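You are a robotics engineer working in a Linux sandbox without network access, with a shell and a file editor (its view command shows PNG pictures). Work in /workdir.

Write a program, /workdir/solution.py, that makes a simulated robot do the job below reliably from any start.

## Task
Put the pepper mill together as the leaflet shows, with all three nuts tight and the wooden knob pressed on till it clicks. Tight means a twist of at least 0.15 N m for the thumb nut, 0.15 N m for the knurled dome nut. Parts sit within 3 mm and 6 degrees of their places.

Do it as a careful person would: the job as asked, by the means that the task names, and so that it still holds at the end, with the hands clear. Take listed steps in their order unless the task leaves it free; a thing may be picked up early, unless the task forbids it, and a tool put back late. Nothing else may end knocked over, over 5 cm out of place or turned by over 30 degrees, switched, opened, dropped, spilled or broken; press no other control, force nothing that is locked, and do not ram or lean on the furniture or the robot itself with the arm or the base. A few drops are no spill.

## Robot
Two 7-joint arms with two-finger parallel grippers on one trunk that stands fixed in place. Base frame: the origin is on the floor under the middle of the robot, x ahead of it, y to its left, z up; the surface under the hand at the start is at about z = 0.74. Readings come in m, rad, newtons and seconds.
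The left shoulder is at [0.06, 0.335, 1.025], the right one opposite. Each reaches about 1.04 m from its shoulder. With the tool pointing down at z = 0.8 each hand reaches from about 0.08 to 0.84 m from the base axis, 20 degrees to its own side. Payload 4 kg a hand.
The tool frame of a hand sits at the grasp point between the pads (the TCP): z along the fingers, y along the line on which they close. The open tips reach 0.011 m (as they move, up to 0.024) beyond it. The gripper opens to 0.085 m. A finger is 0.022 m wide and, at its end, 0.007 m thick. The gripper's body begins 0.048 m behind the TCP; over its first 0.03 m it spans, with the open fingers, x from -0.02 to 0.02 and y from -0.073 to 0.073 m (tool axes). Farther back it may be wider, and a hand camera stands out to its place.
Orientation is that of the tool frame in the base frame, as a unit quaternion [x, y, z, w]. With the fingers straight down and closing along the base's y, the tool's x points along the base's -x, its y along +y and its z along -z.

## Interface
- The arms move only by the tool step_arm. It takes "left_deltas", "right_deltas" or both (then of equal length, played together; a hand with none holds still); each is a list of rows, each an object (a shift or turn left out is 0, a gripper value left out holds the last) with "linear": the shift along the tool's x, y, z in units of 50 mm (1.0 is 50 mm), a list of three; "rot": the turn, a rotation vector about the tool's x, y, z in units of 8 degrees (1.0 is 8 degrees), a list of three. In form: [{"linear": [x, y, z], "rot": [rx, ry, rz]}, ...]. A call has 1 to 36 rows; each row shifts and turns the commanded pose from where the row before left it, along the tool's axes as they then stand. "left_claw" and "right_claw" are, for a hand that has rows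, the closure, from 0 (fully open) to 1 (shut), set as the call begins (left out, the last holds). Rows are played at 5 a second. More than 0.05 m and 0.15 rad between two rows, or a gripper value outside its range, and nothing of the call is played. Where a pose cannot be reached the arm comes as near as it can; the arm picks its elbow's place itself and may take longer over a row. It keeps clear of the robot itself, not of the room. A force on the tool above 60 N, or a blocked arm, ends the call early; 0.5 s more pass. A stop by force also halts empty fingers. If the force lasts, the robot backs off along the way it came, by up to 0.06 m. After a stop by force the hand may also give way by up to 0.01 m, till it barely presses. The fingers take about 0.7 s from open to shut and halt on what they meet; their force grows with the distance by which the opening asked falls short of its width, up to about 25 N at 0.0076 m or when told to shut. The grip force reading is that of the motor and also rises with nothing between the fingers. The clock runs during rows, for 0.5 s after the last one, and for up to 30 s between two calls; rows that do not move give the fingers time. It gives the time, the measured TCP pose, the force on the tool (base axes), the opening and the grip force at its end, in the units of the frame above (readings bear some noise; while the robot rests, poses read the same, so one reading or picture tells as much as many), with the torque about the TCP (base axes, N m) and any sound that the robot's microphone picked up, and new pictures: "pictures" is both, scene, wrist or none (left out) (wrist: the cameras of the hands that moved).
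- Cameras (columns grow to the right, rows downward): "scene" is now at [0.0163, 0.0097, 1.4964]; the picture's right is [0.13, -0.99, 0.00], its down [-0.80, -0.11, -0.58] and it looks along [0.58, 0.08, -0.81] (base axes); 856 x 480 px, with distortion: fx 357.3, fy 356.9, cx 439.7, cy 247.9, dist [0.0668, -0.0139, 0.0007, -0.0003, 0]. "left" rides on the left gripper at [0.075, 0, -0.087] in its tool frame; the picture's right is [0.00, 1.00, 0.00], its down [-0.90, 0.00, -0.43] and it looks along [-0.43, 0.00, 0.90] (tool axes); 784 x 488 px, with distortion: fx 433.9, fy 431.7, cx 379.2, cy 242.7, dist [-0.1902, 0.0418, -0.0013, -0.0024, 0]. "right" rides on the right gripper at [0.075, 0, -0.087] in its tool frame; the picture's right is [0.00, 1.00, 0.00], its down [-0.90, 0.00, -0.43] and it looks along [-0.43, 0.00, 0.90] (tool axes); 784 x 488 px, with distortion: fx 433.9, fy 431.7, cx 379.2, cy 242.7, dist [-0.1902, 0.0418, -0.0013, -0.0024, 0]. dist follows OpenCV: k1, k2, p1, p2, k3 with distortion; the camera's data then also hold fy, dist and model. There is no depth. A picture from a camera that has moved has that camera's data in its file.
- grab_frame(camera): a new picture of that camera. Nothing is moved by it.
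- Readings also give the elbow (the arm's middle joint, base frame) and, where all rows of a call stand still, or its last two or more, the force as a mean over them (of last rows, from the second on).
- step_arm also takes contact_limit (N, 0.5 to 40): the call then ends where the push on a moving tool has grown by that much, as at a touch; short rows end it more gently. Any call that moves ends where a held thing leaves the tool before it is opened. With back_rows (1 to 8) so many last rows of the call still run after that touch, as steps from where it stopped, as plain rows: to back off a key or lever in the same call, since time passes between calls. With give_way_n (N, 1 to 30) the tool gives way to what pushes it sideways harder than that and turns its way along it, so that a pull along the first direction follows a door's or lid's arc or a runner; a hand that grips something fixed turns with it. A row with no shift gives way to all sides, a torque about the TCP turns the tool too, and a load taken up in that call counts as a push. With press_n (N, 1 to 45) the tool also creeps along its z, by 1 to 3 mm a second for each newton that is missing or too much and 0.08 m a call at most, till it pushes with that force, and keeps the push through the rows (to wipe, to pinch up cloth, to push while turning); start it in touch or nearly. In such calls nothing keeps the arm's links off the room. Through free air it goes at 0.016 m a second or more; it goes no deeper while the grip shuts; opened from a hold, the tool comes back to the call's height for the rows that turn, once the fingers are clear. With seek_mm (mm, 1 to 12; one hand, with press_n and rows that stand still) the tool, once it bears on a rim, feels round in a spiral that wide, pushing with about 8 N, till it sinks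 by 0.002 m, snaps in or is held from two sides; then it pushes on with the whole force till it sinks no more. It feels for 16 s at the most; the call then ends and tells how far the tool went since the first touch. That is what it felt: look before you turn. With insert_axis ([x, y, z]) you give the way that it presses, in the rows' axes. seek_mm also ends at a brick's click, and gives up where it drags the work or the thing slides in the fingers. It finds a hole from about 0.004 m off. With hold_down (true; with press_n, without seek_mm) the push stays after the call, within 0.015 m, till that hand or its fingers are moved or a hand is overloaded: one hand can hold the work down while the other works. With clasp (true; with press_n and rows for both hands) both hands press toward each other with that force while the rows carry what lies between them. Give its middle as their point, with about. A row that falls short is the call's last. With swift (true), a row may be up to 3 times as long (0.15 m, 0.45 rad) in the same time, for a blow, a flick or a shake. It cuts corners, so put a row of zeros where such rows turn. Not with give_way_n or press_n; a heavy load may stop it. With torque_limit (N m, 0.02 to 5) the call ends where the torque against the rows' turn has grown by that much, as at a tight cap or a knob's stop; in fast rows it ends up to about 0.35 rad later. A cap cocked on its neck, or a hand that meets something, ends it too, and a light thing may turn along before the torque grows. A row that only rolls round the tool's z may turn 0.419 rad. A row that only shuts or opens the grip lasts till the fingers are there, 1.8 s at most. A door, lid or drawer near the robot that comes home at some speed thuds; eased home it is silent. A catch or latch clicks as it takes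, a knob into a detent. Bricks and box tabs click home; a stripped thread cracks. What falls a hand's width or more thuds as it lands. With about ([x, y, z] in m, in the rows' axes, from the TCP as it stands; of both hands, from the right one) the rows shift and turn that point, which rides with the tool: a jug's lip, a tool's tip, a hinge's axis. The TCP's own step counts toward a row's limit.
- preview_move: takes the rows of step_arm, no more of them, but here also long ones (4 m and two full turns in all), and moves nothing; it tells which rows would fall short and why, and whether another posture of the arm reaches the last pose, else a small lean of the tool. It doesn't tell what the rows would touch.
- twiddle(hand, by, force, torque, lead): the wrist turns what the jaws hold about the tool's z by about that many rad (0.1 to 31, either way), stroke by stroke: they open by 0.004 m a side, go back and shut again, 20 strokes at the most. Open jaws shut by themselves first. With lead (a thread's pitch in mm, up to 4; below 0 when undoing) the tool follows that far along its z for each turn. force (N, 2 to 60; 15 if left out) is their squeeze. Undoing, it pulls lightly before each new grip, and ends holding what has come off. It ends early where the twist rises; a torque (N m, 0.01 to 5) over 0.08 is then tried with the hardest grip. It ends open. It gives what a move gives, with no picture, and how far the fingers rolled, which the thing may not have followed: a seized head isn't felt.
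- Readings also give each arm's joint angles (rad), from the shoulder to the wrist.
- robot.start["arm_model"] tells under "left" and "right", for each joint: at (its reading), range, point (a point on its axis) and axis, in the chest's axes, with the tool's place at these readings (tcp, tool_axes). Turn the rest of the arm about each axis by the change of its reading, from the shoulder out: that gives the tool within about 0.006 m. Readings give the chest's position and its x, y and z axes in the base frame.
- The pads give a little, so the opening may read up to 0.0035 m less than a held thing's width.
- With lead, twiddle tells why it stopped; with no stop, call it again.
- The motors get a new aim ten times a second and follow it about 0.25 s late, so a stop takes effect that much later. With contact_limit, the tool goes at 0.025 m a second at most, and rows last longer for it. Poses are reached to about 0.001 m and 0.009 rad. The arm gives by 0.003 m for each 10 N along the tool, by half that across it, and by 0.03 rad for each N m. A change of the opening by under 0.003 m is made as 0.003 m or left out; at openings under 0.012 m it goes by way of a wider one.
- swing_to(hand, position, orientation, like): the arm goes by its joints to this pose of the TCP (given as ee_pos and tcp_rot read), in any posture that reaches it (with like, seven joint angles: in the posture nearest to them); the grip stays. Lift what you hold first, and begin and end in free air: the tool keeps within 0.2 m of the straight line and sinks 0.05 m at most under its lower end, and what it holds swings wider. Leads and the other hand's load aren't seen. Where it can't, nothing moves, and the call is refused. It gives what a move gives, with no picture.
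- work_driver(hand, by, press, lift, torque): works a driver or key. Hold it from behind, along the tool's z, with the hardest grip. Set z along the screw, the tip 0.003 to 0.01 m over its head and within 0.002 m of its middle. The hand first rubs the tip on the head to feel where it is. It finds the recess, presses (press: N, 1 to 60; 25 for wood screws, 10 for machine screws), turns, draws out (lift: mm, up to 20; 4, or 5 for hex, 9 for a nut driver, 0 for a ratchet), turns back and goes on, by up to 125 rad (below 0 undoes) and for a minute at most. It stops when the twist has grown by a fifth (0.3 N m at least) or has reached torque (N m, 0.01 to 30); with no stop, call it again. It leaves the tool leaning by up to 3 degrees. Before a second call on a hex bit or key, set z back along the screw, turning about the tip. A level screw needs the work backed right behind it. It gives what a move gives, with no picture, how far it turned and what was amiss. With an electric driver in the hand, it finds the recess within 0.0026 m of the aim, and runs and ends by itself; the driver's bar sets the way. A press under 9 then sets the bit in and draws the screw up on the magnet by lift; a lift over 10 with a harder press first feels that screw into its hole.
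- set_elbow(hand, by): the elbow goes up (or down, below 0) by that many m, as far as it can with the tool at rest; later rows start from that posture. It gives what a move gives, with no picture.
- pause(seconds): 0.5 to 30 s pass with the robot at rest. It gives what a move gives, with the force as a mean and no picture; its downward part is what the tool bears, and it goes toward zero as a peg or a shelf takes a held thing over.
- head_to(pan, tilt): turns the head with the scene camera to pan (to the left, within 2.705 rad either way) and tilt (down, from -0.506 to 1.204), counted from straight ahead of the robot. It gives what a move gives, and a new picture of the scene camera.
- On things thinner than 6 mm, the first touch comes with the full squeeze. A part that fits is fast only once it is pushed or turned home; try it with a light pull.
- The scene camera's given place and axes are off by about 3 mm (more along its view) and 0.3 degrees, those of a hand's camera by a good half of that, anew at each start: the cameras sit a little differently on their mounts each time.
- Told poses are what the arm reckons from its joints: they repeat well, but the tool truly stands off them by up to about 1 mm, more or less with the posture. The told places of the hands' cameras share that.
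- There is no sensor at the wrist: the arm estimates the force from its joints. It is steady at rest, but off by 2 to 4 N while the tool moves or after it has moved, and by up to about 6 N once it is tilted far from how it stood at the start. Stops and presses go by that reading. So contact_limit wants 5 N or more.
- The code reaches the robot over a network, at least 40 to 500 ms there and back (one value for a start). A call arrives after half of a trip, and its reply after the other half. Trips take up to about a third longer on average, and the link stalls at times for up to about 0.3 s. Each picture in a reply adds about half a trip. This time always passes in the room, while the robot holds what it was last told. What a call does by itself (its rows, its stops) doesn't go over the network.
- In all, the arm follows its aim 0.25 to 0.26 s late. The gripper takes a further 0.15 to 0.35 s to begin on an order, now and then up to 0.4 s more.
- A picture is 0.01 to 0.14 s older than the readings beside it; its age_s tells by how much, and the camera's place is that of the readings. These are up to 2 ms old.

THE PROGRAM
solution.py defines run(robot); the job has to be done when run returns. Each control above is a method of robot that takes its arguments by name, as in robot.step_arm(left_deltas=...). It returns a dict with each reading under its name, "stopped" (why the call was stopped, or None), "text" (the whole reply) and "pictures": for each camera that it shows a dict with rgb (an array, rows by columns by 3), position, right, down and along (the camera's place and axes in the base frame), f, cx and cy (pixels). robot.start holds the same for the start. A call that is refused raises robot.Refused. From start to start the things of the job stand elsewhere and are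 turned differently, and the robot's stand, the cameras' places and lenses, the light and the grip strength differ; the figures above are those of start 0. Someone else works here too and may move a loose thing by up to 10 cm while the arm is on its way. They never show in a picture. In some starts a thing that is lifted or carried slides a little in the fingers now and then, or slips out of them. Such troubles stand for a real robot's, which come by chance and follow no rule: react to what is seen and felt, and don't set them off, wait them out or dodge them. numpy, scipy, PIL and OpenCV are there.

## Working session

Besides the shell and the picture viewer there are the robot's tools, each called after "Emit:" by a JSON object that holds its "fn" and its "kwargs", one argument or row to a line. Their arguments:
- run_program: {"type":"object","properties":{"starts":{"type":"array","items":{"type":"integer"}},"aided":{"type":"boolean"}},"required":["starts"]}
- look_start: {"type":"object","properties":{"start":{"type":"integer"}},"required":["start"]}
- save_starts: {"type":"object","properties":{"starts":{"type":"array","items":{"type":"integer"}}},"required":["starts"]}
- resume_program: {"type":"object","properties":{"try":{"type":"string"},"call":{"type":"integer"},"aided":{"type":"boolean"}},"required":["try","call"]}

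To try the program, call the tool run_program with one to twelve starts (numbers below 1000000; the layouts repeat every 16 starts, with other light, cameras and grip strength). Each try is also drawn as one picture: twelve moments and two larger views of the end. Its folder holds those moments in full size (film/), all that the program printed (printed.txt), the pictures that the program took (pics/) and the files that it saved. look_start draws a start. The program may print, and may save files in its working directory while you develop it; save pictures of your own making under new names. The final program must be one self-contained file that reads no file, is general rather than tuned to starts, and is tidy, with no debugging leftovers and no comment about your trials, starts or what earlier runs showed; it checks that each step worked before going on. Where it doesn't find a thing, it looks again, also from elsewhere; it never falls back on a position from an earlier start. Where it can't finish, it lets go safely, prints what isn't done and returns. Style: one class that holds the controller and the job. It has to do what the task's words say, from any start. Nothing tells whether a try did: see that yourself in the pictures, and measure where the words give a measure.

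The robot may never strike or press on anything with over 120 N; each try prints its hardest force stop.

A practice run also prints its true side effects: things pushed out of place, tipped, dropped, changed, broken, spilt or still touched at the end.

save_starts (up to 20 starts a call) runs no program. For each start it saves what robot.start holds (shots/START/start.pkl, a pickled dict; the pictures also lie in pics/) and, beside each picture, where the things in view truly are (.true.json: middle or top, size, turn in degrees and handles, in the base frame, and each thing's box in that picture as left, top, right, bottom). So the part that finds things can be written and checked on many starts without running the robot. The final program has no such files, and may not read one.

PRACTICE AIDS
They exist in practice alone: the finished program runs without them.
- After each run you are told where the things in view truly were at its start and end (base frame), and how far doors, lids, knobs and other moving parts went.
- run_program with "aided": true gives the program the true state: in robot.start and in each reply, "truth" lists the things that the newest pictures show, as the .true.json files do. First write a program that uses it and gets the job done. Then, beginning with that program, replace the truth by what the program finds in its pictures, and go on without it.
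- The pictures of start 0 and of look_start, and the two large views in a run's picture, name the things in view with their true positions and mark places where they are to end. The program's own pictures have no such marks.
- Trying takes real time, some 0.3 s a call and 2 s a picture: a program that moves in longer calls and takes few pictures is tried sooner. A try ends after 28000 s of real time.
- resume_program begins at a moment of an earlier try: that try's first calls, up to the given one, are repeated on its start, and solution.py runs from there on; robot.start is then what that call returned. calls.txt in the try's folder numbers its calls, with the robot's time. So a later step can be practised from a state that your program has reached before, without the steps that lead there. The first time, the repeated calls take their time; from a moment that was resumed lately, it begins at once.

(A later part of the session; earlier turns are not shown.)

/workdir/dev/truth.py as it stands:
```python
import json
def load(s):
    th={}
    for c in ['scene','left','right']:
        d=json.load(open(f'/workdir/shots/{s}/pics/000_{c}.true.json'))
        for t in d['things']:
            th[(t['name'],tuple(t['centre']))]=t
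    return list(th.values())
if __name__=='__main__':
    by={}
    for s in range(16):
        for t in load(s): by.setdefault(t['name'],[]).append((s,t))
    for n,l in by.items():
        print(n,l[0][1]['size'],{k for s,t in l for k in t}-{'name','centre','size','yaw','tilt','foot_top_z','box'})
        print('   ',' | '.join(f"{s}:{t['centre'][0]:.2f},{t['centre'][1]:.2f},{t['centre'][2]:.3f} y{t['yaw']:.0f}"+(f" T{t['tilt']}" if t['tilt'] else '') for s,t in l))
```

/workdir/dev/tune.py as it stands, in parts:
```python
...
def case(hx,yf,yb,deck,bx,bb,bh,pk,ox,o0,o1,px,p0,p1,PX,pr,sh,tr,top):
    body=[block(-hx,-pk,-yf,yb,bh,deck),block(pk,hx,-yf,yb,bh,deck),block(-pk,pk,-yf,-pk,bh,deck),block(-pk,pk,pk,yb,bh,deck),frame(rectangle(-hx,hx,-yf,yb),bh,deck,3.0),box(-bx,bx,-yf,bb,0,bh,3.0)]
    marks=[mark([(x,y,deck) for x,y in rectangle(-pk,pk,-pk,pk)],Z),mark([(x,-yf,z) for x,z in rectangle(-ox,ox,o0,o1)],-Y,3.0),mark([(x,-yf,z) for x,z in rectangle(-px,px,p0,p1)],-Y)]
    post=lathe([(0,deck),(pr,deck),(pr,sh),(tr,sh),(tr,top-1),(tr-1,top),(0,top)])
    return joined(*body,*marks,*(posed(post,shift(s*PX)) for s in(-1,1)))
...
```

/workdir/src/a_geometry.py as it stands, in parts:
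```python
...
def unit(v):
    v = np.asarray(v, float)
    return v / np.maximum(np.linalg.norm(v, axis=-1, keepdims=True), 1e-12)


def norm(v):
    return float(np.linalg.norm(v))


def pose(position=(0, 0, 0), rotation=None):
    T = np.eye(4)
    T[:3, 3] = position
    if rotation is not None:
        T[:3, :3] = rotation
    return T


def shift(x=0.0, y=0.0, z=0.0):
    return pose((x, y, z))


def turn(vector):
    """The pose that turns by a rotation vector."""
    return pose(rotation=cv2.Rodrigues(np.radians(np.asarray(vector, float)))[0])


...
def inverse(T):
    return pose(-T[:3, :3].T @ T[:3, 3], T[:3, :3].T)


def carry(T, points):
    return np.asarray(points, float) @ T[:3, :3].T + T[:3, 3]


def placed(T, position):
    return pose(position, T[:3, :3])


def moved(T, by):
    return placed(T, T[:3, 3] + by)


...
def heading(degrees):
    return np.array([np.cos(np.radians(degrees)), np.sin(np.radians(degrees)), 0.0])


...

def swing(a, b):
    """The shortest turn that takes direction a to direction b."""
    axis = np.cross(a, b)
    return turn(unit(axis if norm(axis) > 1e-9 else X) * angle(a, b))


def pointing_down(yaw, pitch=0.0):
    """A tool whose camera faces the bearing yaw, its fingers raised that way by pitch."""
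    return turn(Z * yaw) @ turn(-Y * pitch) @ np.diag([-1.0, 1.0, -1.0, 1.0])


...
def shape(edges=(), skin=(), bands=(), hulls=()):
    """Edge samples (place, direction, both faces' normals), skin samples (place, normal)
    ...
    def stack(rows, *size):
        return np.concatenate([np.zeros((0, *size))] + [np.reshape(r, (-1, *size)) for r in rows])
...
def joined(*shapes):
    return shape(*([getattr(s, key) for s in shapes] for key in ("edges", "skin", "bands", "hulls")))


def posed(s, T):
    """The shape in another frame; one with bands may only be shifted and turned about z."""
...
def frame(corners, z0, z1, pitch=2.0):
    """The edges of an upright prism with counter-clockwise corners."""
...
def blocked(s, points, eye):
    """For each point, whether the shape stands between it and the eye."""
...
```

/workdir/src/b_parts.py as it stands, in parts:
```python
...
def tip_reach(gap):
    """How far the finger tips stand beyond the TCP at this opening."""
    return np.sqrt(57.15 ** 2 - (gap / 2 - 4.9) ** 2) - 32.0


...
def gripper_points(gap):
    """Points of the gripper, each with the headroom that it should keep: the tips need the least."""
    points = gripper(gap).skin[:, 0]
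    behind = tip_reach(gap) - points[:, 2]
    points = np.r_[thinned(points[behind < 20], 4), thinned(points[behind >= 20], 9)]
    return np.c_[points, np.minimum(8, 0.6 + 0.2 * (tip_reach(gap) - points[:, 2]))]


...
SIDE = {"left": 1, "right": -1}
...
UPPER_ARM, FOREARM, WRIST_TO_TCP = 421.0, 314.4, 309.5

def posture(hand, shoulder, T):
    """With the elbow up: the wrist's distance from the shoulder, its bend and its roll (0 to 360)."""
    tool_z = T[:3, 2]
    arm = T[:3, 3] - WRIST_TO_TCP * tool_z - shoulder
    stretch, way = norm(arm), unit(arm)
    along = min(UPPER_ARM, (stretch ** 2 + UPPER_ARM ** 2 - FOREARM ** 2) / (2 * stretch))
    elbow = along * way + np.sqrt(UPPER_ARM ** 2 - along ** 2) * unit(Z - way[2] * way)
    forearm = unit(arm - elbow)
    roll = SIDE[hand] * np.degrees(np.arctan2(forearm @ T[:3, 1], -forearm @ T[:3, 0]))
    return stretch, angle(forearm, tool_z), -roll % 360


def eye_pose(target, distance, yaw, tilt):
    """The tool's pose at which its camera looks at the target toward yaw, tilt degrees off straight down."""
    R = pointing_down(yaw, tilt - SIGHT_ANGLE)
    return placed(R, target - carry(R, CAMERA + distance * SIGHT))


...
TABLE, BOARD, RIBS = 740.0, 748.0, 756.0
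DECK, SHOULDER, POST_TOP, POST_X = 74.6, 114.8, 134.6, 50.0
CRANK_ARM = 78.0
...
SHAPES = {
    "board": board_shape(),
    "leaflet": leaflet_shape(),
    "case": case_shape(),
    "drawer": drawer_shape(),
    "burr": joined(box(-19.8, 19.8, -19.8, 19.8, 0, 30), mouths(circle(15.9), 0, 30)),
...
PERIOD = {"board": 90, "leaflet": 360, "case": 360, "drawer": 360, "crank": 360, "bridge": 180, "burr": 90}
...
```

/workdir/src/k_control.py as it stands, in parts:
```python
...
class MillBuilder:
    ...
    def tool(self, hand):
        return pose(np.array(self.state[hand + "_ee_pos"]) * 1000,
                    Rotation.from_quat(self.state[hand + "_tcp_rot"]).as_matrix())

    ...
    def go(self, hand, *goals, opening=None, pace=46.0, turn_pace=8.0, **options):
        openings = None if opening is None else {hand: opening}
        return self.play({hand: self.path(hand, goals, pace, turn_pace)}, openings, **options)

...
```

```bash
cd /workdir && dev/py truth.py | cut -c1-520; cat runs/009_start2/log.txt | sed -n '10,64p' | cut -c1-230
```

```text
pepper mill case [0.14, 0.13, 0.135] set()
    0:0.56,0.09,0.807 y-82 | 1:0.56,-0.03,0.807 y-66 | 2:0.58,0.03,0.807 y-85 | 3:0.54,0.02,0.807 y-102 | 4:0.57,0.07,0.807 y-89 | 5:0.59,0.02,0.807 y-80 | 6:0.59,-0.07,0.807 y-87 | 7:0.58,0.02,0.807 y-57 | 8:0.67,0.06,0.807 y-90 | 9:0.58,0.02,0.807 y-92 | 10:0.58,0.12,0.807 y-90 | 11:0.61,-0.04,0.807 y-104 | 12:0.53,0.04,0.807 y-90 | 13:0.54,-0.03,0.807 y-104 | 14:0.52,0.11,0.807 y-81 | 15:0.58,0.07,0.807 y-93
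mill drawer [0.102, 0.125, 0.034] set()
    0:0.49,0.43,0.765 y15 | 1:0.48,0.34,0.765 y-20 | 2:0.52,0.46,0.763 y-169 T6 | 3:0.53,0.38,0.765 y-167 | 4:0.47,0.46,0.765 y68 | 5:0.52,0.42,0.764 y-20 T7 | 6:0.52,0.38,0.763 y-171 T7 | 7:0.45,0.41,0.763 y55 T4 | 8:0.63,0.37,0.765 y-87 | 9:0.65,0.45,0.765 y-99 T8 | 10:0.49,0.42,0.765 y114 T5 | 11:0.50,0.31,0.764 y-18 T6 | 12:0.35,0.31,0.757 y-171 | 13:0.45,0.36,0.765 y119 | 14:0.57,0.53,0.764 y-2 T6 | 15:0.53,0.47,0.765 y87
square outer burr [0.04, 0.04, 0.03] set()
    0:0.48,0.29,0.763 y20 | 1:0.51,0.12,0.762 y54 T17 | 2:0.46,0.15,0.755 y-147 | 3:0.57,0.22,0.763 y-48 | 4:0.45,0.33,0.761 y-167 T19 | 5:0.45,0.23,0.755 y-41 | 6:0.53,0.15,0.763 y-89 | 7:0.46,0.27,0.760 y-160 T14 | 8:0.77,0.49,0.755 y83 | 9:0.50,0.31,0.760 y-12 T16 | 10:0.68,0.35,0.763 y60 | 11:0.85,0.25,0.755 y44 | 12:0.45,0.31,0.763 y89 | 13:0.62,0.44,0.763 y-105 | 14:0.57,0.29,0.763 y-160 | 15:0.55,0.33,0.763 y57
mill shaft [0.01, 0.01, 0.109] set()
    0:0.65,0.28,0.803 y-99 | 1:0.68,0.16,0.803 y-90 | 2:0.68,0.23,0.803 y-90 | 3:0.67,0.27,0.803 y-75 | 4:0.66,0.33,0.803 y-84 | 5:0.73,0.26,0.803 y-90 | 6:0.71,0.17,0.803 y-82 | 7:0.68,0.26,0.803 y-90 | 8:0.77,0.23,0.803 y-87 | 9:0.72,0.24,0.803 y-93 | 10:0.69,0.31,0.803 y-97 | 11:0.71,0.15,0.803 y-91 | 12:0.63,0.22,0.803 y-105 | 13:0.66,0.26,0.803 y-87 | 14:0.68,0.31,0.803 y-90 | 15:0.70,0.29,0.803 y-88
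cone burr [0.028, 0.026, 0.042] set()
    0:0.70,0.46,0.769 y162 | 1:0.33,0.12,0.761 y-122 | 2:0.64,0.32,0.769 y-61 | 3:0.65,0.16,0.761 y89 | 4:0.61,0.53,0.769 y161 | 5:0.51,0.30,0.765 y-69 T21 | 6:0.66,0.29,0.769 y92 | 7:0.69,0.21,0.764 y118 T21 | 8:0.60,0.26,0.769 y130 | 9:0.50,0.17,0.761 y-28 | 10:0.67,0.26,0.765 y51 T21 | 11:0.64,0.19,0.769 y-85 | 12:0.47,0.21,0.764 y-15 T20 | 13:0.60,0.23,0.769 y-137 | 14:0.41,0.32,0.761 y-158 | 15:0.71,0.21,0.761 y-111
copper hopper [0.085, 0.083, 0.04] set()
    0:0.65,0.38,0.768 y-99 | 1:0.72,0.34,0.766 y169 T12 | 2:0.86,0.29,0.760 y-5 | 3:0.64,0.45,0.768 y2 | 4:0.79,0.42,0.760 y35 | 5:0.70,0.45,0.768 y169 | 6:0.81,0.29,0.760 y91 | 7:0.68,0.39,0.768 y-151 | 8:0.77,0.40,0.768 y-140 | 9:0.71,0.34,0.768 y-93 | 10:0.80,0.43,0.760 y113 | 11:0.66,0.33,0.768 y-129 | 12:0.70,0.32,0.766 y126 T11 | 13:0.38,0.19,0.760 y-127 | 14:0.77,0.45,0.760 y88 | 15:0.89,0.38,0.760 y143
mill bridge [0.126, 0.024, 0.008] set()
    0:0.69,-0.20,0.760 y-90 | 1:0.69,-0.35,0.760 y-90 | 2:0.69,-0.30,0.760 y-90 | 3:0.69,-0.30,0.760 y-90 | 4:0.69,-0.20,0.760 y-90 | 5:0.74,-0.25,0.760 y-90 | 6:0.74,-0.35,0.760 y-90 | 7:0.69,-0.25,0.760 y-90 | 8:0.79,-0.25,0.760 y-90 | 9:0.73,-0.31,0.760 y-93 | 10:0.74,-0.20,0.760 y-90 | 11:0.74,-0.35,0.760 y-90 | 12:0.69,-0.30,0.760 y-90 | 13:0.69,-0.30,0.760 y-90 | 14:0.67,-0.20,0.760 y-87 | 15:0.74,-0.25,0.760 y-90
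brass bush [0.023, 0.022, 0.017] set()
    0:0.54,-0.02,0.748 y118 | 1:0.64,-0.17,0.748 y-133 | 2:0.64,-0.21,0.756 y123 | 3:0.64,-0.13,0.748 y-147 | 4:0.74,-0.22,0.748 y19 | 5:0.58,-0.28,0.756 y88 | 6:0.74,-0.19,0.748 y163 | 7:0.61,-0.33,0.756 y46 | 8:0.55,-0.27,0.748 y168 | 9:0.56,-0.30,0.756 y127 | 10:0.67,-0.27,0.756 y-26 | 11:0.51,-0.16,0.748 y-161 | 12:0.66,-0.07,0.748 y33 | 13:0.38,-0.42,0.748 y-23 | 14:0.56,-0.08,0.750 y-7 T66 | 15:0.61,-0.19,0.756 y54
steel collar [0.034, 0.032, 0.008] set()
    0:0.57,-0.20,0.752 y-90 | 1:0.57,-0.35,0.752 y-90 | 2:0.57,-0.30,0.752 y-90 | 3:0.57,-0.30,0.752 y-90 | 4:0.57,-0.20,0.752 y-90 | 5:0.62,-0.25,0.752 y-90 | 6:0.62,-0.35,0.752 y-90 | 7:0.57,-0.25,0.752 y-90 | 8:0.68,-0.25,0.752 y-90 | 9:0.62,-0.30,0.752 y-93 | 10:0.62,-0.20,0.752 y-90 | 11:0.62,-0.35,0.752 y-90 | 12:0.57,-0.30,0.752 y-90 | 13:0.57,-0.30,0.752 y-90 | 14:0.56,-0.21,0.752 y-87 | 15:0.62,-0.25,0.752 y-90
mill crank [0.097, 0.022, 0.026] set()
    0:0.64,-0.19,0.769 y-90 | 1:0.64,-0.34,0.769 y-90 | 2:0.64,-0.29,0.769 y-90 | 3:0.64,-0.29,0.769 y-90 | 4:0.64,-0.19,0.769 y-90 | 5:0.69,-0.24,0.769 y-90 | 6:0.69,-0.34,0.769 y-90 | 7:0.64,-0.24,0.769 y-90 | 8:0.73,-0.24,0.769 y-90 | 9:0.68,-0.30,0.769 y-93 | 10:0.69,-0.19,0.769 y-90 | 11:0.69,-0.34,0.769 y-90 | 12:0.64,-0.29,0.769 y-90 | 13:0.64,-0.29,0.769 y-90 | 14:0.62,-0.20,0.769 y-87 | 15:0.69,-0.24,0.769 y-90
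thumb nut [0.025, 0.025, 0.014] set()
    0:0.65,-0.09,0.755 y-44 | 0:0.59,-0.14,0.755 y100 | 1:0.40,-0.20,0.747 y-70 | 1:0.54,-0.26,0.755 y33 | 2:0.53,-0.41,0.755 y-146 | 2:0.36,-0.26,0.747 y-21 | 3:0.46,-0.12,0.747 y85 | 3:0.50,-0.37,0.755 y142 | 4:0.41,0.19,0.747 y170 | 4:0.62,-0.29,0.755 y172 | 5:0.41,-0.03,0.747 y140 | 5:0.72,-0.00,0.747 y127 | 6:0.81,-0.32,0.747 y-6 | 6:0.63,-0.27,0.755 y162 | 7:0.51,-0.32,0.755 y16 | 7:0.36,-0.26,0.747 y25 | 8:0.62,-0.32,0.755 y-15 | 8:0.76,-0.09,0.747 y150 | 9:0.71,-0.07,0.747 y61 | 9:0.62,-0.10,0.747 y131 | 10
knurled dome nut [0.025, 0.025, 0.019] set()
    0:0.41,-0.05,0.749 y-45 | 1:0.75,-0.38,0.749 y103 | 2:0.61,-0.42,0.757 y90 | 3:0.59,-0.11,0.749 y-156 | 4:0.50,-0.30,0.757 y-125 | 5:0.65,-0.10,0.749 y180 | 6:0.52,-0.17,0.749 y-137 | 7:0.54,-0.37,0.757 y21 | 8:0.45,-0.23,0.749 y144 | 9:0.55,-0.43,0.754 y-97 T24 | 10:0.66,-0.10,0.757 y13 | 11:0.58,-0.33,0.757 y166 | 12:0.67,-0.17,0.755 y60 T35 | 13:0.76,-0.32,0.749 y41 | 14:0.50,-0.04,0.749 y-17 | 15:0.64,-0.38,0.754 y-155 T28
wooden crank knob [0.03, 0.03, 0.034] set()
    0:0.70,0.06,0.757 y-33 | 1:0.48,-0.41,0.765 y-130 | 2:0.57,-0.22,0.765 y100 | 3:0.35,-0.10,0.757 y151 | 4:0.69,-0.31,0.765 y178 | 5:0.60,-0.10,0.757 y75 | 6:0.50,-0.23,0.757 y-48 | 7:0.41,-0.03,0.757 y22 | 8:0.48,-0.37,0.757 y33 | 9:0.74,-0.41,0.765 y92 | 10:0.50,-0.00,0.757 y-11 | 11:0.54,-0.21,0.752 y31 T76 | 12:0.46,-0.37,0.752 y-119 T76 | 13:0.56,-0.38,0.765 y25 | 14:0.47,-0.25,0.765 y-116 | 15:0.80,-0.25,0.757 y172
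ribbed white board [0.24, 0.24, 0.02] set()
    0:0.59,-0.20,0.750 y-90 | 1:0.59,-0.35,0.750 y-90 | 2:0.59,-0.30,0.750 y-90 | 3:0.59,-0.30,0.750 y-90 | 4:0.59,-0.20,0.750 y-90 | 5:0.65,-0.25,0.750 y-90 | 6:0.65,-0.35,0.750 y-90 | 7:0.59,-0.25,0.750 y-90 | 8:0.69,-0.25,0.750 y-90 | 9:0.64,-0.30,0.750 y-93 | 10:0.65,-0.20,0.750 y-90 | 11:0.65,-0.35,0.750 y-90 | 12:0.59,-0.30,0.750 y-90 | 13:0.59,-0.30,0.750 y-90 | 14:0.58,-0.21,0.750 y-87 | 15:0.65,-0.25,0.750 y-90
large white board [0.24, 0.24, 0.038] set()
    1:0.59,0.25,0.759 y-90 | 2:0.59,0.32,0.759 y-90 | 6:0.62,0.25,0.759 y-82 | 7:0.59,0.35,0.759 y-90 | 8:0.68,0.32,0.759 y-87 | 12:0.57,0.33,0.759 y-105 | 13:0.57,0.34,0.759 y-87 | 14:0.59,0.40,0.759 y-90
folded orange t-shirt [0.189, 0.229, 0.021] set()
    3:0.56,-0.57,0.771 y-89 | 4:0.56,-0.47,0.771 y-89 | 5:0.60,-0.52,0.771 y-89 | 9:0.60,-0.57,0.771 y-89 | 11:0.60,-0.62,0.771 y-89 | 15:0.60,-0.52,0.771 y-89
10 t=13.5 w=33 grab_frame survey<main {'camera': 'scene'} 
   # left 0.825206493594884 [-0.4 -0.2 -1.2]
   # right 0.7989664522663342 [1.  0.1 0.5]
   # CHECKPOINT drawer 10
11 t=19.3 w=41 step_arm pick<drawer<main {'left_deltas': 16, 'left_claw': 0.0, 'right_deltas': 16} l:[552.5, 466.9, 892.2] F[0.6, 2.2, 0.5] g85.2/0.1 q67=[1.803, -2.723] r:[544.4, -123.0, 1087.7] F[1.1, -2.4, 1.9] g85.2/0.0 q67=[1
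12 t=19.3 w=44 grab_frame pick<drawer<main {'camera': 'left'} 
13 t=21.0 w=46 step_arm pick<drawer<main {'left_deltas': 4} l:[535.7, 505.5, 856.6] F[0.5, 0.9, -0.4] g85.2/0.1 q67=[1.087, -2.429] 
14 t=21.0 w=48 grab_frame pick<drawer<main {'camera': 'left'} 
   # fit drawer [-0.9  0.1 -0.7] 0.44392372664080076
15 t=22.6 w=50 step_arm pick<drawer<main {'left_deltas': 1, 'left_claw': 0.741} l:[534.4, 505.9, 813.8] F[1.1, 0.3, -1.2] g22.3/0.0 q67=[1.0, -2.388] 
   # settle [ 0.6 -0.1  0.6] [ 0.1 -0.2 -0.3]
16 t=23.5 w=52 step_arm settle<pick<drawer<main {'left_deltas': 1} l:[535.5, 505.8, 814.6] F[-0.4, 0.3, 1.6] g22.3/0.0 q67=[1.004, -2.382] 
17 t=25.3 w=54 step_arm pick<drawer<main {'left_deltas': 6, 'contact_limit': 8} l:[535.8, 505.7, 786.4] F[-0.2, -1.5, -0.5] g22.3/0.0 q67=[0.949, -2.356] 
18 t=25.3 w=57 grab_frame pick<drawer<main {'camera': 'left'} 
19 t=27.0 w=60 step_arm set_fingers<pick<drawer<main {'left_deltas': 1, 'left_claw': 1.0} l:[535.9, 505.4, 788.5] F[-0.6, 0.6, 4.1] g7.7/32.7 q67=[0.951, -2.353] 
   # gripped 7.7 [21.9  3.7 43.2] [21.   3.  41.1]
20 t=28.2 w=62 step_arm pick<drawer<main {'left_deltas': 3} l:[535.8, 505.5, 832.0] F[0.8, 0.2, -1.3] g6.7/32.7 q67=[1.028, -2.4] 
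21 t=36.2 w=77 step_arm drawer<main {'left_deltas': 36, 'right_deltas': 36} l:[396.0, 56.9, 928.4] F[1.0, 1.2, -1.2] g6.7/32.9 q67=[0.995, 0.431] r:[548.6, -99.1, 885.3] F[2.6, -2.3, 0.6] g85.2/0.2 q67=[0.641, -1.389] 
22 t=37.8 w=82 step_arm drawer<main {'left_deltas': 5, 'right_deltas': 5} l:[387.7, 29.5, 790.6] F[-0.5, 2.0, 1.1] g6.7/32.7 q67=[0.63, 0.529] r:[548.6, -99.1, 885.3] F[2.1, -2.8, 0.6] g85.2/0.0 q67=[0.641, -1.389] 
23 t=37.8 w=84 grab_frame gauge<drawer<main {'camera': 'left'} 
24 t=37.8 w=88 grab_frame gauge<drawer<main {'camera': 'right'} 
   # gauge [ 1.2  0.7  1.2 -0.  -0.  -0.4] [ 0.6  0.6 -1.   0.4 -0.9 -0.2] [ 0.4 -0.7  0.6  0.   0.2  0.4] [0. 0. 0. 0.]
25 t=39.5 w=90 step_arm drawer<main {'left_deltas': 1} l:[401.4, 31.2, 793.1] F[-1.2, -1.6, 1.6] g6.7/32.8 q67=[0.689, 0.559] 
   # settle [-1.   0.9  2.1] [-0.1 -0.  -0.2]
26 t=40.3 w=91 step_arm settle<drawer<main {'left_deltas': 1} l:[400.2, 32.2, 795.4] F[-0.5, 0.5, -0.6] g6.7/32.5 q67=[0.689, 0.559] 
   # settle [ 0.2 -0.1 -0.2] [-0.1  0.1 -0.2]
27 t=43.9 w=98 step_arm drawer<main {'left_deltas': 15, 'contact_limit': 7} l:[470.7, 38.0, 795.2] F[-0.6, 0.2, -0.8] g6.7/33.0 q67=[0.799, 0.674] 
   # [  -0.1 -101.4   10. ]
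28 t=43.9 w=100 grab_frame drawer<main {'camera': 'right'} 
29 t=45.8 w=103 step_arm set_fingers<drawer<main {'left_deltas': 1, 'left_claw': 0.788} l:[470.6, 37.9, 795.4] F[-0.6, 0.3, -0.2] g18.0/0.2 q67=[0.798, 0.674] 
30 t=46.7 w=104 step_arm drawer<main {'left_deltas': 1} l:[470.9, 38.3, 840.7] F[0.4, 0.9, -0.2] g18.0/0.1 q67=[0.902, 0.689] 
31 t=50.2 w=109 step_arm drawer<main {'left_deltas': 14, 'left_claw': 1.0} l:[423.6, 11.7, 773.5] F[-0.6, -0.1, 1.8] g0.0/25.6 q67=[0.67, -0.661] 
32 t=53.5 w=116 step_arm drawer<main {'left_deltas': 13, 'contact_limit': 8} l:[485.9, 16.4, 773.3] F[-1.2, 1.2, -1.0] g0.0/25.7 q67=[0.773, -0.595] 
   # [  0.8 -85.7  33. ] [-1.2  1.2 -1. ]
33 t=53.5 w=118 grab_frame drawer<main {'camera': 'right'} 
   # truth flush case [-0.3  4.8 66.7] -85.0 0 [0.74, 0.875]
   # truth flush drawer [ -1.7 -11.1  24.7] -85.0 0 [0.748, 0.782]
34 t=54.8 w=120 step_arm drawer<main {'left_deltas': 2} l:[487.3, 17.0, 773.4] F[-3.5, -1.3, 0.4] g0.0/23.5 q67=[0.775, -0.592] 
   # [  0.3 -84.2  33.1] [-3.5 -1.3  0.4]
35 t=54.8 w=122 grab_frame drawer<main {'camera': 'right'} 
   # truth -85 case [-1.3  5.9 66.7] -86.0 0 [0.74, 0.875]
   # truth -85 drawer [ -1.6 -10.1  24.7] -86.0 0 [0.748, 0.782]
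36 t=56.1 w=124 step_arm drawer<main {'left_deltas': 2} l:[490.8, 16.7, 773.4] F[-3.0, -0.2, 1.0] g0.0/22.5 q67=[0.784, -0.59] 
   # [  0.9 -80.8  33.1] [-3.  -0.2  1. ]
37 t=56.1 w=127 grab_frame drawer<main {'camera': 'right'} 
   # truth -82 case [-1.   8.9 66.7] -85.0 0 [0.74, 0.875]
   # truth -82 drawer [-1.3 -6.1 24.7] -85.0 0 [0.748, 0.782]
38 t=57.2 w=130 step_arm drawer<main {'left_deltas': 1} l:[493.7, 17.7, 773.6] F[-2.8, 0.7, 2.6] g0.0/23.0 q67=[0.787, -0.586] 
   # [  0.1 -77.8  33.3] [-2.8  0.7  2.6]
39 t=57.2 w=132 grab_frame drawer<main {'camera': 'right'} 
   # truth -79 case [-0.8 11.9 66.7] -85.0 0 [0.74, 0.875]
   # truth -79 drawer [-2.  -3.1 24.7] -85.0 0 [0.748, 0.782]
40 t=58.9 w=134 step_arm drawer<main {'left_deltas': 4} l:[453.7, 14.3, 888.8] F[-1.0, 1.4, 1.0] g0.0/25.9 q67=[0.995, -0.646] 
41 t=58.9 w=136 grab_frame drawer<main {'camera': 'left'} 
42 t=58.9 w=138 grab_frame drawer<main {'camera': 'right'} 
```

```bash
cd /workdir && grep -h "shaft tip" runs/*/log.txt | tr '\n' ' ' | sed 's/ *# shaft tip//g'; echo; for r in 006_start0 007_start0 008_start0 009_start2 009_start7; do echo == $r; grep -h "# down" runs/$r/log.txt | cut -c6-110; done; ls runs/*/g*.pkl | wc -l; grep -h "# truth" runs/009_start7/log.txt | tail -24 | cut -c6-100
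```

```text
 [ 0.2 -0.1] [-0.7 -1.2] [ 0.1 -2.9] [ 0.1 -5.4] [-0.4 -5.5] [0.7 0.5] [3.  0.8] [4.  0.9] [5.2 0.4] [ 0.5 -0.5] [-0.1  0.4] [-0.8  0.3] [-1.4  0.4] 
== 006_start0
down burr 68 -> [-0.3 -0.  68.7] [ 0.2  2.8 -0.2] None
down burr 58 -> [-0.8 -0.3 57.9] [-1.4  3.3  2.2] None
down shaft 66 -> [ 0.3 -0.3 65.5] [1.1 1.9 2. ] None
down shaft 40 -> [-0.1 -0.2 50. ] [-0.4  1.8  3.3] stopped in row 15 (left hand): the force on the tool c
down cone 135 -> [ -0.3   0.2 134.2] [0.4 1.3 0.8] None
down cone 66 -> [-0.  -0.5 65.9] [1.1 0.  1.2] None
down hopper 88 -> [-0.7 -0.4 87.2] [-0.4  1.4  0.5] None
down hopper 70 -> [ 0.1 -0.6 74.1] [-0.3  1.5  2.2] stopped in row 12 (left hand): the force on the tool 
down bridge 138 -> [  0.3  -0.4 137.6] [-1.4 -0.1 -1.7] None
down bridge 110 -> [  0.    0.  113.8] [-1.7  0.5 -0.6] stopped in row 19 (right hand): the force on the 
== 007_start0
down nut1 118 -> [ 50.1  -0.5 129.6] [-4.5 -0.2  1.1] stopped in row 13 (right hand): the force on the to
== 008_start0
down nut1 118 -> [ 50.9  -0.3 129.5] [-1.5 -1.3  0.2] stopped in row 13 (right hand): the force on the to
down nut2 118 -> [-49.4   0.4 130.9] [-0.8 -0.9 -0.1] stopped in row 12 (right hand): the force on the to
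down bush 135 -> [ -1.2  -1.7 134.3] [-2.1 -0.2 -0.6] None
down bush 125 -> [ -0.8  -1.2 125.3] [-1.3  0.3 -0.2] None
down bush 110 -> [ -0.5  -1.4 109.7] [-1.9 -1.   0. ] None
down collar 126 -> [ -0.6  -2.7 158.5] [-1.3 -0.1  1.2] stopped in row 8 (right hand): the force on the t
down crank 135 -> [ -0.7  -5.5 157.4] [-1.9 -1.  -0.6] stopped in row 9 (right hand): the force on the to
down dome 143 -> [ -1.1  -5.3 152.9] [-2.2  0.4  0.3] stopped in row 15 (right hand): the force on the to
== 009_start2
down shaft 66 -> [-1.2  0.  66. ] [ 0.1  1.  -0.4] None
down shaft 40 -> [-1.1  0.1 65.1] [-0.4  1.1  2.9] stopped in row 4 (left hand): the force on the tool ch
down bridge 138 -> [ -0.4  -0.1 137.7] [ 0.8  0.6 -0.6] None
down bridge 110 -> [ -1.3   0.6 136.2] [0.5 0.2 1.2] stopped in row 5 (right hand): the force on the tool
down bush 135 -> [  0.2   1.2 151.2] [ 0.3 -0.5  1.7] stopped in row 10 (right hand): the force on the to
down collar 126 -> [  2.7   0.6 158.5] [ 0.5 -0.3  1.6] stopped in row 8 (right hand): the force on the t
down crank 135 -> [  3.8   0.9 136. ] [ 1.2 -1.4  2.7] None
down dome 143 -> [  4.5   1.2 159.2] [1.6 0.  3. ] stopped in row 9 (right hand): the force on the tool c
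down knob 143 -> [ 78.2  -0.1 142.1] [ 1.4 -1.5  0.8] None
== 009_start7
down shaft 66 -> [ 0.5  0.1 64.7] [ 1.8 -1.6 -2. ] None
down shaft 40 -> [ 0.4 -0.1 51.3] [-0.5 -1.1  0.9] stopped in row 13 (left hand): the force on the tool c
down bridge 138 -> [  0.1  -0.4 137.8] [ 0.6  0.3 -1. ] None
down bridge 110 -> [  0.6   0.1 114. ] [-0.1  0.1  1.6] stopped in row 19 (right hand): the force on the 
down bush 135 -> [  1.2   0.1 134.1] [ 0.   0.6 -0.3] None
down bush 125 -> [  1.3   0.  125.4] [ 0.2 -0.2 -1.1] None
down bush 110 -> [  0.1   0.9 122. ] [-0.1 -0.6 -0.5] stopped in row 7 (right hand): the force on the too
down collar 126 -> [  0.5   0.5 131.4] [-0.1 -0.5  0.9] stopped in row 24 (right hand): the force on the 
down crank 135 -> [ -1.1   0.1 140.9] [0.1 0.  0.3] stopped in row 23 (right hand): the force on the tool
down dome 143 -> [ -1.5   1.  154.4] [-0.4  0.4  0.5] stopped in row 14 (right hand): the force on the to
down knob 143 -> [ 78.6   0.9 149.6] [0.4 0.  2.3] stopped in row 26 (right hand): the force on the tool 
28
truth  knob [ 77.7   1.  163.1] -177.0 1 [0.886, 0.92]
truth  case [-1.5  5.  66.7] -57.0 0 [0.74, 0.875]
truth  shaft [  0.1  -0.  104.7] 111.0 2 [0.79, 0.9]
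truth  bridge [ -0.8   0.4 118.7] 123.0 0 [0.855, 0.863]
truth  bush [ -0.   -0.2 123.7] 91.0 2 [0.854, 0.873]
truth  collar [  0.7  -0.9 136.7] -59.0 6 [0.871, 0.882]
truth  crank [ 38.8  -6.2 149.9] -66.0 6 [0.872, 0.908]
truth  dome [  1.5  -1.6 157.7] 67.0 3 [0.888, 0.909]
truth  knob [ 78.2   1.9 160.2] -177.0 1 [0.883, 0.918]
truth  case [-1.5  5.  66.7] -57.0 0 [0.74, 0.875]
truth  shaft [ -0.5  -0.9 104.7] 112.0 3 [0.79, 0.9]
truth  bridge [ -0.8   0.4 118.7] 123.0 0 [0.855, 0.863]
truth  bush [ -0.   -0.2 123.7] 91.0 3 [0.854, 0.873]
truth  collar [  0.7  -0.9 136.7] -59.0 6 [0.87, 0.883]
truth  crank [ 38.8  -6.2 148.9] -66.0 7 [0.87, 0.908]
truth  dome [  2.   -0.7 157.7] 67.0 3 [0.888, 0.909]
truth  knob [ 78.8   2.7 159.2] -177.0 1 [0.881, 0.916]
truth knob case [-1.5  5.  66.7] -57.0 0 [0.74, 0.875]
truth knob shaft [ -1.3  -0.3 104.7] 108.0 2 [0.79, 0.9]
truth knob bridge [ -0.8   0.4 118.7] 123.0 0 [0.855, 0.863]
truth knob bush [ -0.9   0.3 122.7] 92.0 0 [0.855, 0.872]
truth knob collar [ -0.1  -0.3 135.7] -52.0 0 [0.872, 0.88]
truth knob crank [ 36.3  -8.2 152.8] -70.0 2 [0.878, 0.907]
truth knob dome [ -0.2  -0.5 157.7] 64.0 2 [0.888, 0.908]
```

```bash
cd /workdir && python3 - <<'EOF'
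import re
def sub(f, a, b):
    s = open(f).read(); assert s.count(a) == 1, (f, a, s.count(a)); open(f, 'w').write(s.replace(a, b))

sub('src/a_geometry.py', '''def swing(a, b):''', '''def about(F, T):
    """The motion T, given in the frame F, as a motion in the base frame."""
    return F @ T @ inverse(F)


def swing(a, b):''')

s = open('src/b_parts.py').read()
a = s.index('def posture('); b = s.index('def eye_pose(')
s = s[:a] + '''def posture(hand, shoulder, poses):
    """With the elbow up: the wrist's distance from the shoulder, its bend and its roll (0 to 360)."""
    poses = np.asarray(poses)
    arm = poses[..., :3, 3] - WRIST_TO_TCP * poses[..., :3, 2] - shoulder
    stretch, way = np.linalg.norm(arm, axis=-1, keepdims=True), unit(arm)
    along = np.clip((stretch ** 2 + UPPER_ARM ** 2 - FOREARM ** 2) / (2 * stretch), 0, UPPER_ARM)
    elbow = along * way + np.sqrt(UPPER_ARM ** 2 - along ** 2) * unit(Z - way[..., 2:] * way)
    x, y, z = np.einsum("...i,...ij->j...", unit(arm - elbow), poses[..., :3, :3])
    return stretch[..., 0], np.degrees(np.arccos(np.clip(z, -1, 1))), -SIDE[hand] * np.degrees(np.arctan2(y, -x)) % 360


''' + s[b:]
open('src/b_parts.py', 'w').write(s)
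EOF
cat > src/e_plan.py <<'EOF'
# ---------------------------------------------------------------- room to move

CORNER, TILE = np.array([100.0, -750.0]), 2.0
MARGINS, MARGIN_COSTS = (1, 2, 4, 7, 12), (50.0, 2.5, 0.8, 0.3, 0.1)


def tiles(points):
    index = np.round((points[..., :2] - CORNER) / TILE).astype(int)
    return np.clip(index[..., 0], 0, 559), np.clip(index[..., 1], 0, 799)


def terrain(points):
    """Height maps of the table with these points on it, grown sideways by each of the margins (in tiles)."""
    heights = np.full((560, 800), TABLE, np.float32)
    np.maximum.at(heights, tiles(points), points[:, 2])
    maps = []
    for ring in range(1, MARGINS[-1] + 1):
        heights = cv2.dilate(heights, cv2.getStructuringElement(cv2.MORPH_RECT if ring % 3 == 1 else cv2.MORPH_CROSS,
                                                                (3, 3)))
        if ring in MARGINS:
            maps.append(heights)
    return np.stack(maps, -1)


def intrusion(ground, body, poses):
    """For each pose and margin, how far the body's points lack their headroom."""
    poses = np.asarray(poses)
    points = body[:, :3] @ poses[:, :3, :3].transpose(0, 2, 1) + poses[:, None, :3, 3]
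    return (ground[tiles(points)] - (points[..., 2] - body[:, 3])[..., None]).max(1)


def crowding(ground, body, poses):
    """A cost for each pose: small where the body comes near things, and large where it would touch them."""
    return np.clip(intrusion(ground, body, poses) / (0.5, 3, 3, 3, 3), 0, 1) @ MARGIN_COSTS


def hidden(screens, points, eye):
    """The share of the points that the (shape, pose) screens hide from the eye."""
    return np.any([blocked(s, carry(inverse(T), points), carry(inverse(T), eye)) for s, T in screens], 0).mean()


# ---------------------------------------------------------------- grips

# For each kind: its width between the pads; frames whose y is the way the fingers close
# and whose z is the line of touch; the ends of that line; and the greatest pitch of the tool.
GRIPS = {
    "drawer": (6.8, [shift(-24, 3.2), shift(24, 3.2)], 19, 34, 15),
    "burr": (39.8, [shift()], 17, 30, 150),
    "shaft": (9.9, [shift()], 64, 86, 150),
    "cone": (17.6, [shift()], 27, 42, 150),
    "hopper": (4.6, [shift(0, -34.6, 23) @ turn(X * 20.5)], 2, 18, 30),
    "bridge": (23.9, [shift()], 0, 7.8, 45),
    "nut": (24.2, [shift()], 4, 13.7, 150),
    "bush": (22.8, [shift()], 8.2, 16.6, 150),
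    "collar": (33.8, [shift()], 0, 7.6, 60),
    "crank": (22.0, [shift(4)], 0, 7.8, 45),
    "dome": (24.6, [shift()], 1, 12, 150),
    "knob": (30.0, [shift()], 20, 30, 150),
}
SPARE = 14.0
REVERSIBLE = ("burr", "bridge", "collar")
LYING = {"nut": 90, "bush": 90, "dome": 90, "knob": 77, "cone": 96, "shaft": 90}


@lru_cache(maxsize=None)
def grips(kind):
    """Each grip's cost, and the tool's pose in the part's frame before and after the pads square it."""
    width, frames, low, high, limit = GRIPS[kind]
    touch = np.outer(np.linspace(low, high, 20), Z)
    yaws = (0, 180) if kind in ("drawer", "crank", "hopper") else (0,)
    rolls = (0, -5, 5, -10, 10) if kind in ("drawer", "crank", "bridge") else (0,)
    found = []
    for pitch in range(-limit, limit + 1, 15):
        R, choices = pointing_down(0, pitch), []
        for across, height in product((0, -5, 5, -9, 9) if pitch else (0,), np.arange(low - 4, high + 4.1, 1.5)):
            tips = placed(R, height * Z + across * R[:3, 0])
            x, _, z = carry(inverse(tips), touch).T
            covered = ((abs(x) < 9) & (z < -1.5) & (z > -34)).mean()
            if covered * (high - low) > 3.5 and abs(across) <= abs(pitch) / 3 and z.min() > -30:
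                cost = 1.6 * (1 - covered) + abs(pitch) / 60 + abs(across) / 30 + abs(z.max() + 3) / 30
                choices.append((cost, tips))
        for (cost, tips), F, yaw, roll in product(choices, frames, yaws, rolls):
            G, back = F @ turn(Z * yaw) @ tips, shift(z=-tip_reach(width))
            found.append((cost + abs(roll) / 8, G @ turn(X * roll) @ back, G @ back))
    return sorted(found, key=lambda entry: entry[0])


def fingers(kind):
    """The gripper's points as it stands open round a part, its tips as far out as when shut on it."""
    width = GRIPS[kind][0]
    return gripper_points(width + SPARE) + (0, 0, tip_reach(width) - tip_reach(width + SPARE), 0)


def squeezed(kind, T):
    """A part's pose in the tool's frame once the pads have centred and squared it."""
    width, frames = GRIPS[kind][:2]
    F = T @ frames[0]
    touch = carry(F, carry(inverse(F), Z * (tip_reach(width) - 6)) * (1, 0, 1))
    return pose(touch * (1, 0, 1)) @ swing(F[:3, 1], Y * np.sign(F[1, 1])) @ pose(-touch) @ T


def spun(kind, T):
    """The poses that differ from T by a turn that leaves the part as it is."""
    return np.array([T @ turn(Z * a) for a in range(0, 360, {**PERIOD, "shaft": 90, "dome": 45}.get(kind, 15))])


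def flipped(kind, T):
    return T @ about(pose(SHAPES[kind].middle), turn(X * 180))


def resting(kind, T, floor):
    """T, raised or lowered until the part touches the floor."""
    return moved(T, Z * (floor - carry(T, SHAPES[kind].skin[:, 0])[:, 2].min()))


def way_out(T):
    """The steepest direction in which the fingers slide off what lies between them."""
    return unit(Z - T[2, 1] * T[:3, 1])


# ---------------------------------------------------------------- the leaflet's steps

def stage(kind, seat, *ledges, deep=None):
    """A part's seat in the case's frame, the heights at which it may catch on its way down,
    and the height that it has to get below before it is let go."""
    return SimpleNamespace(kind=kind, seat=seat, ledges=ledges, deep=deep or seat[2, 3] + 3.0)


SHAFT_TIP, SQUARE_TOP, SQUARE_FOOT, PIN_TOP = 158.7, 147.3, 139.4, 165.6
BURR_TOP, BEARING_TOP, BRIDGE_TOP = 88.0, 64.0, 122.8
ON_SHAFT = (SHAFT_TIP, SQUARE_TOP, SQUARE_FOOT)
STEPS = {
    "drawer": stage("drawer", shift(0, -56.5, 8)),
    "outer burr": stage("burr", shift(z=58), DECK),
    "shaft": stage("shaft", shift(z=50), BEARING_TOP),
    "cone burr": stage("cone", shift(z=BEARING_TOP), *ON_SHAFT, BURR_TOP),
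    "hopper": stage("hopper", shift(z=DECK), BURR_TOP),
    "bridge": stage("bridge", shift(z=SHOULDER), SHAFT_TIP, POST_TOP),
    "left thumb nut": stage("nut", shift(-POST_X, 0, BRIDGE_TOP), POST_TOP, deep=POST_TOP - 2.3),
    "right thumb nut": stage("nut", shift(POST_X, 0, BRIDGE_TOP), POST_TOP, deep=POST_TOP - 2.3),
    "bush": stage("bush", shift(z=SHOULDER), *ON_SHAFT, BRIDGE_TOP),
    "collar": stage("collar", shift(z=131.6), *ON_SHAFT),
    "crank": stage("crank", shift(z=139.6), SHAFT_TIP, SQUARE_TOP),
    "dome nut": stage("dome", shift(z=147.6), SHAFT_TIP, deep=SHAFT_TIP - 2.3),
    "knob": stage("knob", shift(CRANK_ARM, 0, 147.6), PIN_TOP, deep=PIN_TOP - 5),
}
DRAWER_OUT, DRAWER_HALF_IN = shift(0, -176, 10), shift(0, -103, 10)
MOVING = ("shaft", "crank", "knob")

# Where to try again, as x, y and yaw, when a part catches on a ledge.
PROBES = [(0, 0, 0)] * 2 + [(*radius * heading(a)[:2], 0) for radius, first in ((0.9, 0), (1.8, 30))
                            for a in first + np.array([0, 180, 60, 240, 120, 300])]
TWISTS = [(0, 0, side * a) for a in range(4, 46, 4) for side in (1, -1)]


@lru_cache(maxsize=None)
def mill_shape(names):
    """The case with these parts at their seats; those that sit loosely only hide things."""
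    pieces = [SHAPES["case"]]
    for name in names:
        s = posed(SHAPES[STEPS[name].kind], STEPS[name].seat)
        firm = STEPS[name].kind in ("burr", "bridge", "nut")
        pieces.append(s if firm else shape(skin=[s.skin], bands=[s.bands], hulls=[s.hulls]))
    return joined(*pieces)


def in_lane(case, points, margin):
    """Which points lie in the drawer's way into the case."""
    x, y, _ = carry(inverse(case), points).T
    return (abs(x) < 51 + margin) & (y < 0) & (y > DRAWER_OUT[1, 3] - 20 - margin)


EOF
python3 - <<'EOF'
import os; os.chdir('/workdir')
s=open('src/k_control.py').read()
print(len(s))
EOF
sed -n 1,12p runs/009_start2/calls.txt | cut -c1-200; python3 -c "
import pickle;s=pickle.load(open('/workdir/shots/0/start.pkl','rb'));print(s.keys());print(s['arm_model']['left'])"; grep -h -o "heard[^|]*" runs/*/log.txt | sort | uniq -c | head; grep -h "twiddle" runs/009_start7/log.txt | cut -c1-420
```

```text
5997
1 2.5 s step_arm
2 2.6 s grab_frame
3 2.9 s grab_frame
4 4.9 s step_arm
5 5.0 s grab_frame
6 5.3 s grab_frame
7 13.5 s step_arm
8 13.6 s grab_frame
9 13.9 s grab_frame
10 14.2 s grab_frame
11 19.3 s step_arm
12 19.4 s grab_frame
dict_keys(['stopped', 'text', 'time', 'left_ee_pos', 'left_tcp_rot', 'left_force', 'left_moment', 'left_finger_gap', 'left_gripper_force', 'left_joint angles', 'left_elbow', 'right_ee_pos', 'right_tcp_rot', 'right_force', 'right_moment', 'right_finger_gap', 'right_gripper_force', 'right_joint angles', 'right_elbow', 'chest position', 'chest axes', 'head pan, tilt', 'pictures', 'arm_model'])
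{'at': [0.0288, 0.31625, -0.6182, 1.35734, 0.18151, 1.5235, 2.51083], 'range': [[-3.05433, 3.05433], [-2.19911, 2.19911], [-3.05433, 3.05433], [0.03491, 2.53073], [-3.05433, 3.05433], [-2.04204, 2.04204], [-3.05433, 3.05433]], 'point': [[0.06, 0.33, -0.1284], [0.0602, 0.3354, 0.0], [0.1257, 0.3399, 0.1999], [0.1875, 0.3329, 0.401], [0.3518, 0.2048, 0.3925], [0.4371, 0.1422, 0.3876], [0.4372, 0.142, 0.2202]], 'axis': [[0.0, 0.0, -1.0], [0.0289, 0.9996, 0.0], [0.3109, -0.009, 0.9504], [0.5741, 0.7987, -0.1802], [0.8062, -0.5899, -0.0464], [0.5905, 0.807, 0.0001], [0.0007, -0.0004, -1.0]], 'slides': [False, False, False, False, False, False, False], 'tcp': [0.4373, 0.1419, 0.0781], 'tool_axes': [[-1.0, 0.0009, -0.0007], [0.0009, 1.0, -0.0004], [0.0007, -0.0004, -1.0]]}
      1 heard']
      2 heard: thud
162 t=282.6 w=641 twiddle tw<dome<main {'hand': 'left', 'by': 3, 'force': 15, 'lead': 1.0} l:[580.1, 17.2, 920.1] F[3.7, -0.7, -0.5] g37.5/0.0 q67=[1.326, 1.199]  fingers rolled: 3.002 strokes: 3
164 t=343.9 w=797 twiddle tw<dome<main {'hand': 'left', 'by': 31, 'force': 15, 'torque': 0.25, 'lead': 1.0} l:[580.5, 17.6, 919.3] F[2.6, 0.4, -0.4] g35.6/0.0 q67=[1.384, 2.812]  fingers rolled: 14.312 strokes: 6
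166 t=416.3 w=969 twiddle tw<dome<main {'hand': 'left', 'by': 31, 'force': 15, 'torque': 0.25, 'lead': 1.0} l:[581.1, 17.0, 916.7] F[2.1, 0.4, -0.1] g35.6/0.0 q67=[1.389, 2.822]  fingers rolled: 15.708 strokes: 6
168 t=456.4 w=1084 twiddle tw<dome<main {'hand': 'left', 'by': 31, 'force': 15, 'torque': 0.25, 'lead': 1.0} l:[581.3, 15.9, 916.6] F[1.2, -0.5, -0.2] g35.6/0.0 q67=[1.318, 0.867] STOP the twist at the wrist rose to the torque asked for fingers rolled: 5.009 strokes: 4 stopped: the twist at the wrist rose to the torque asked for
```

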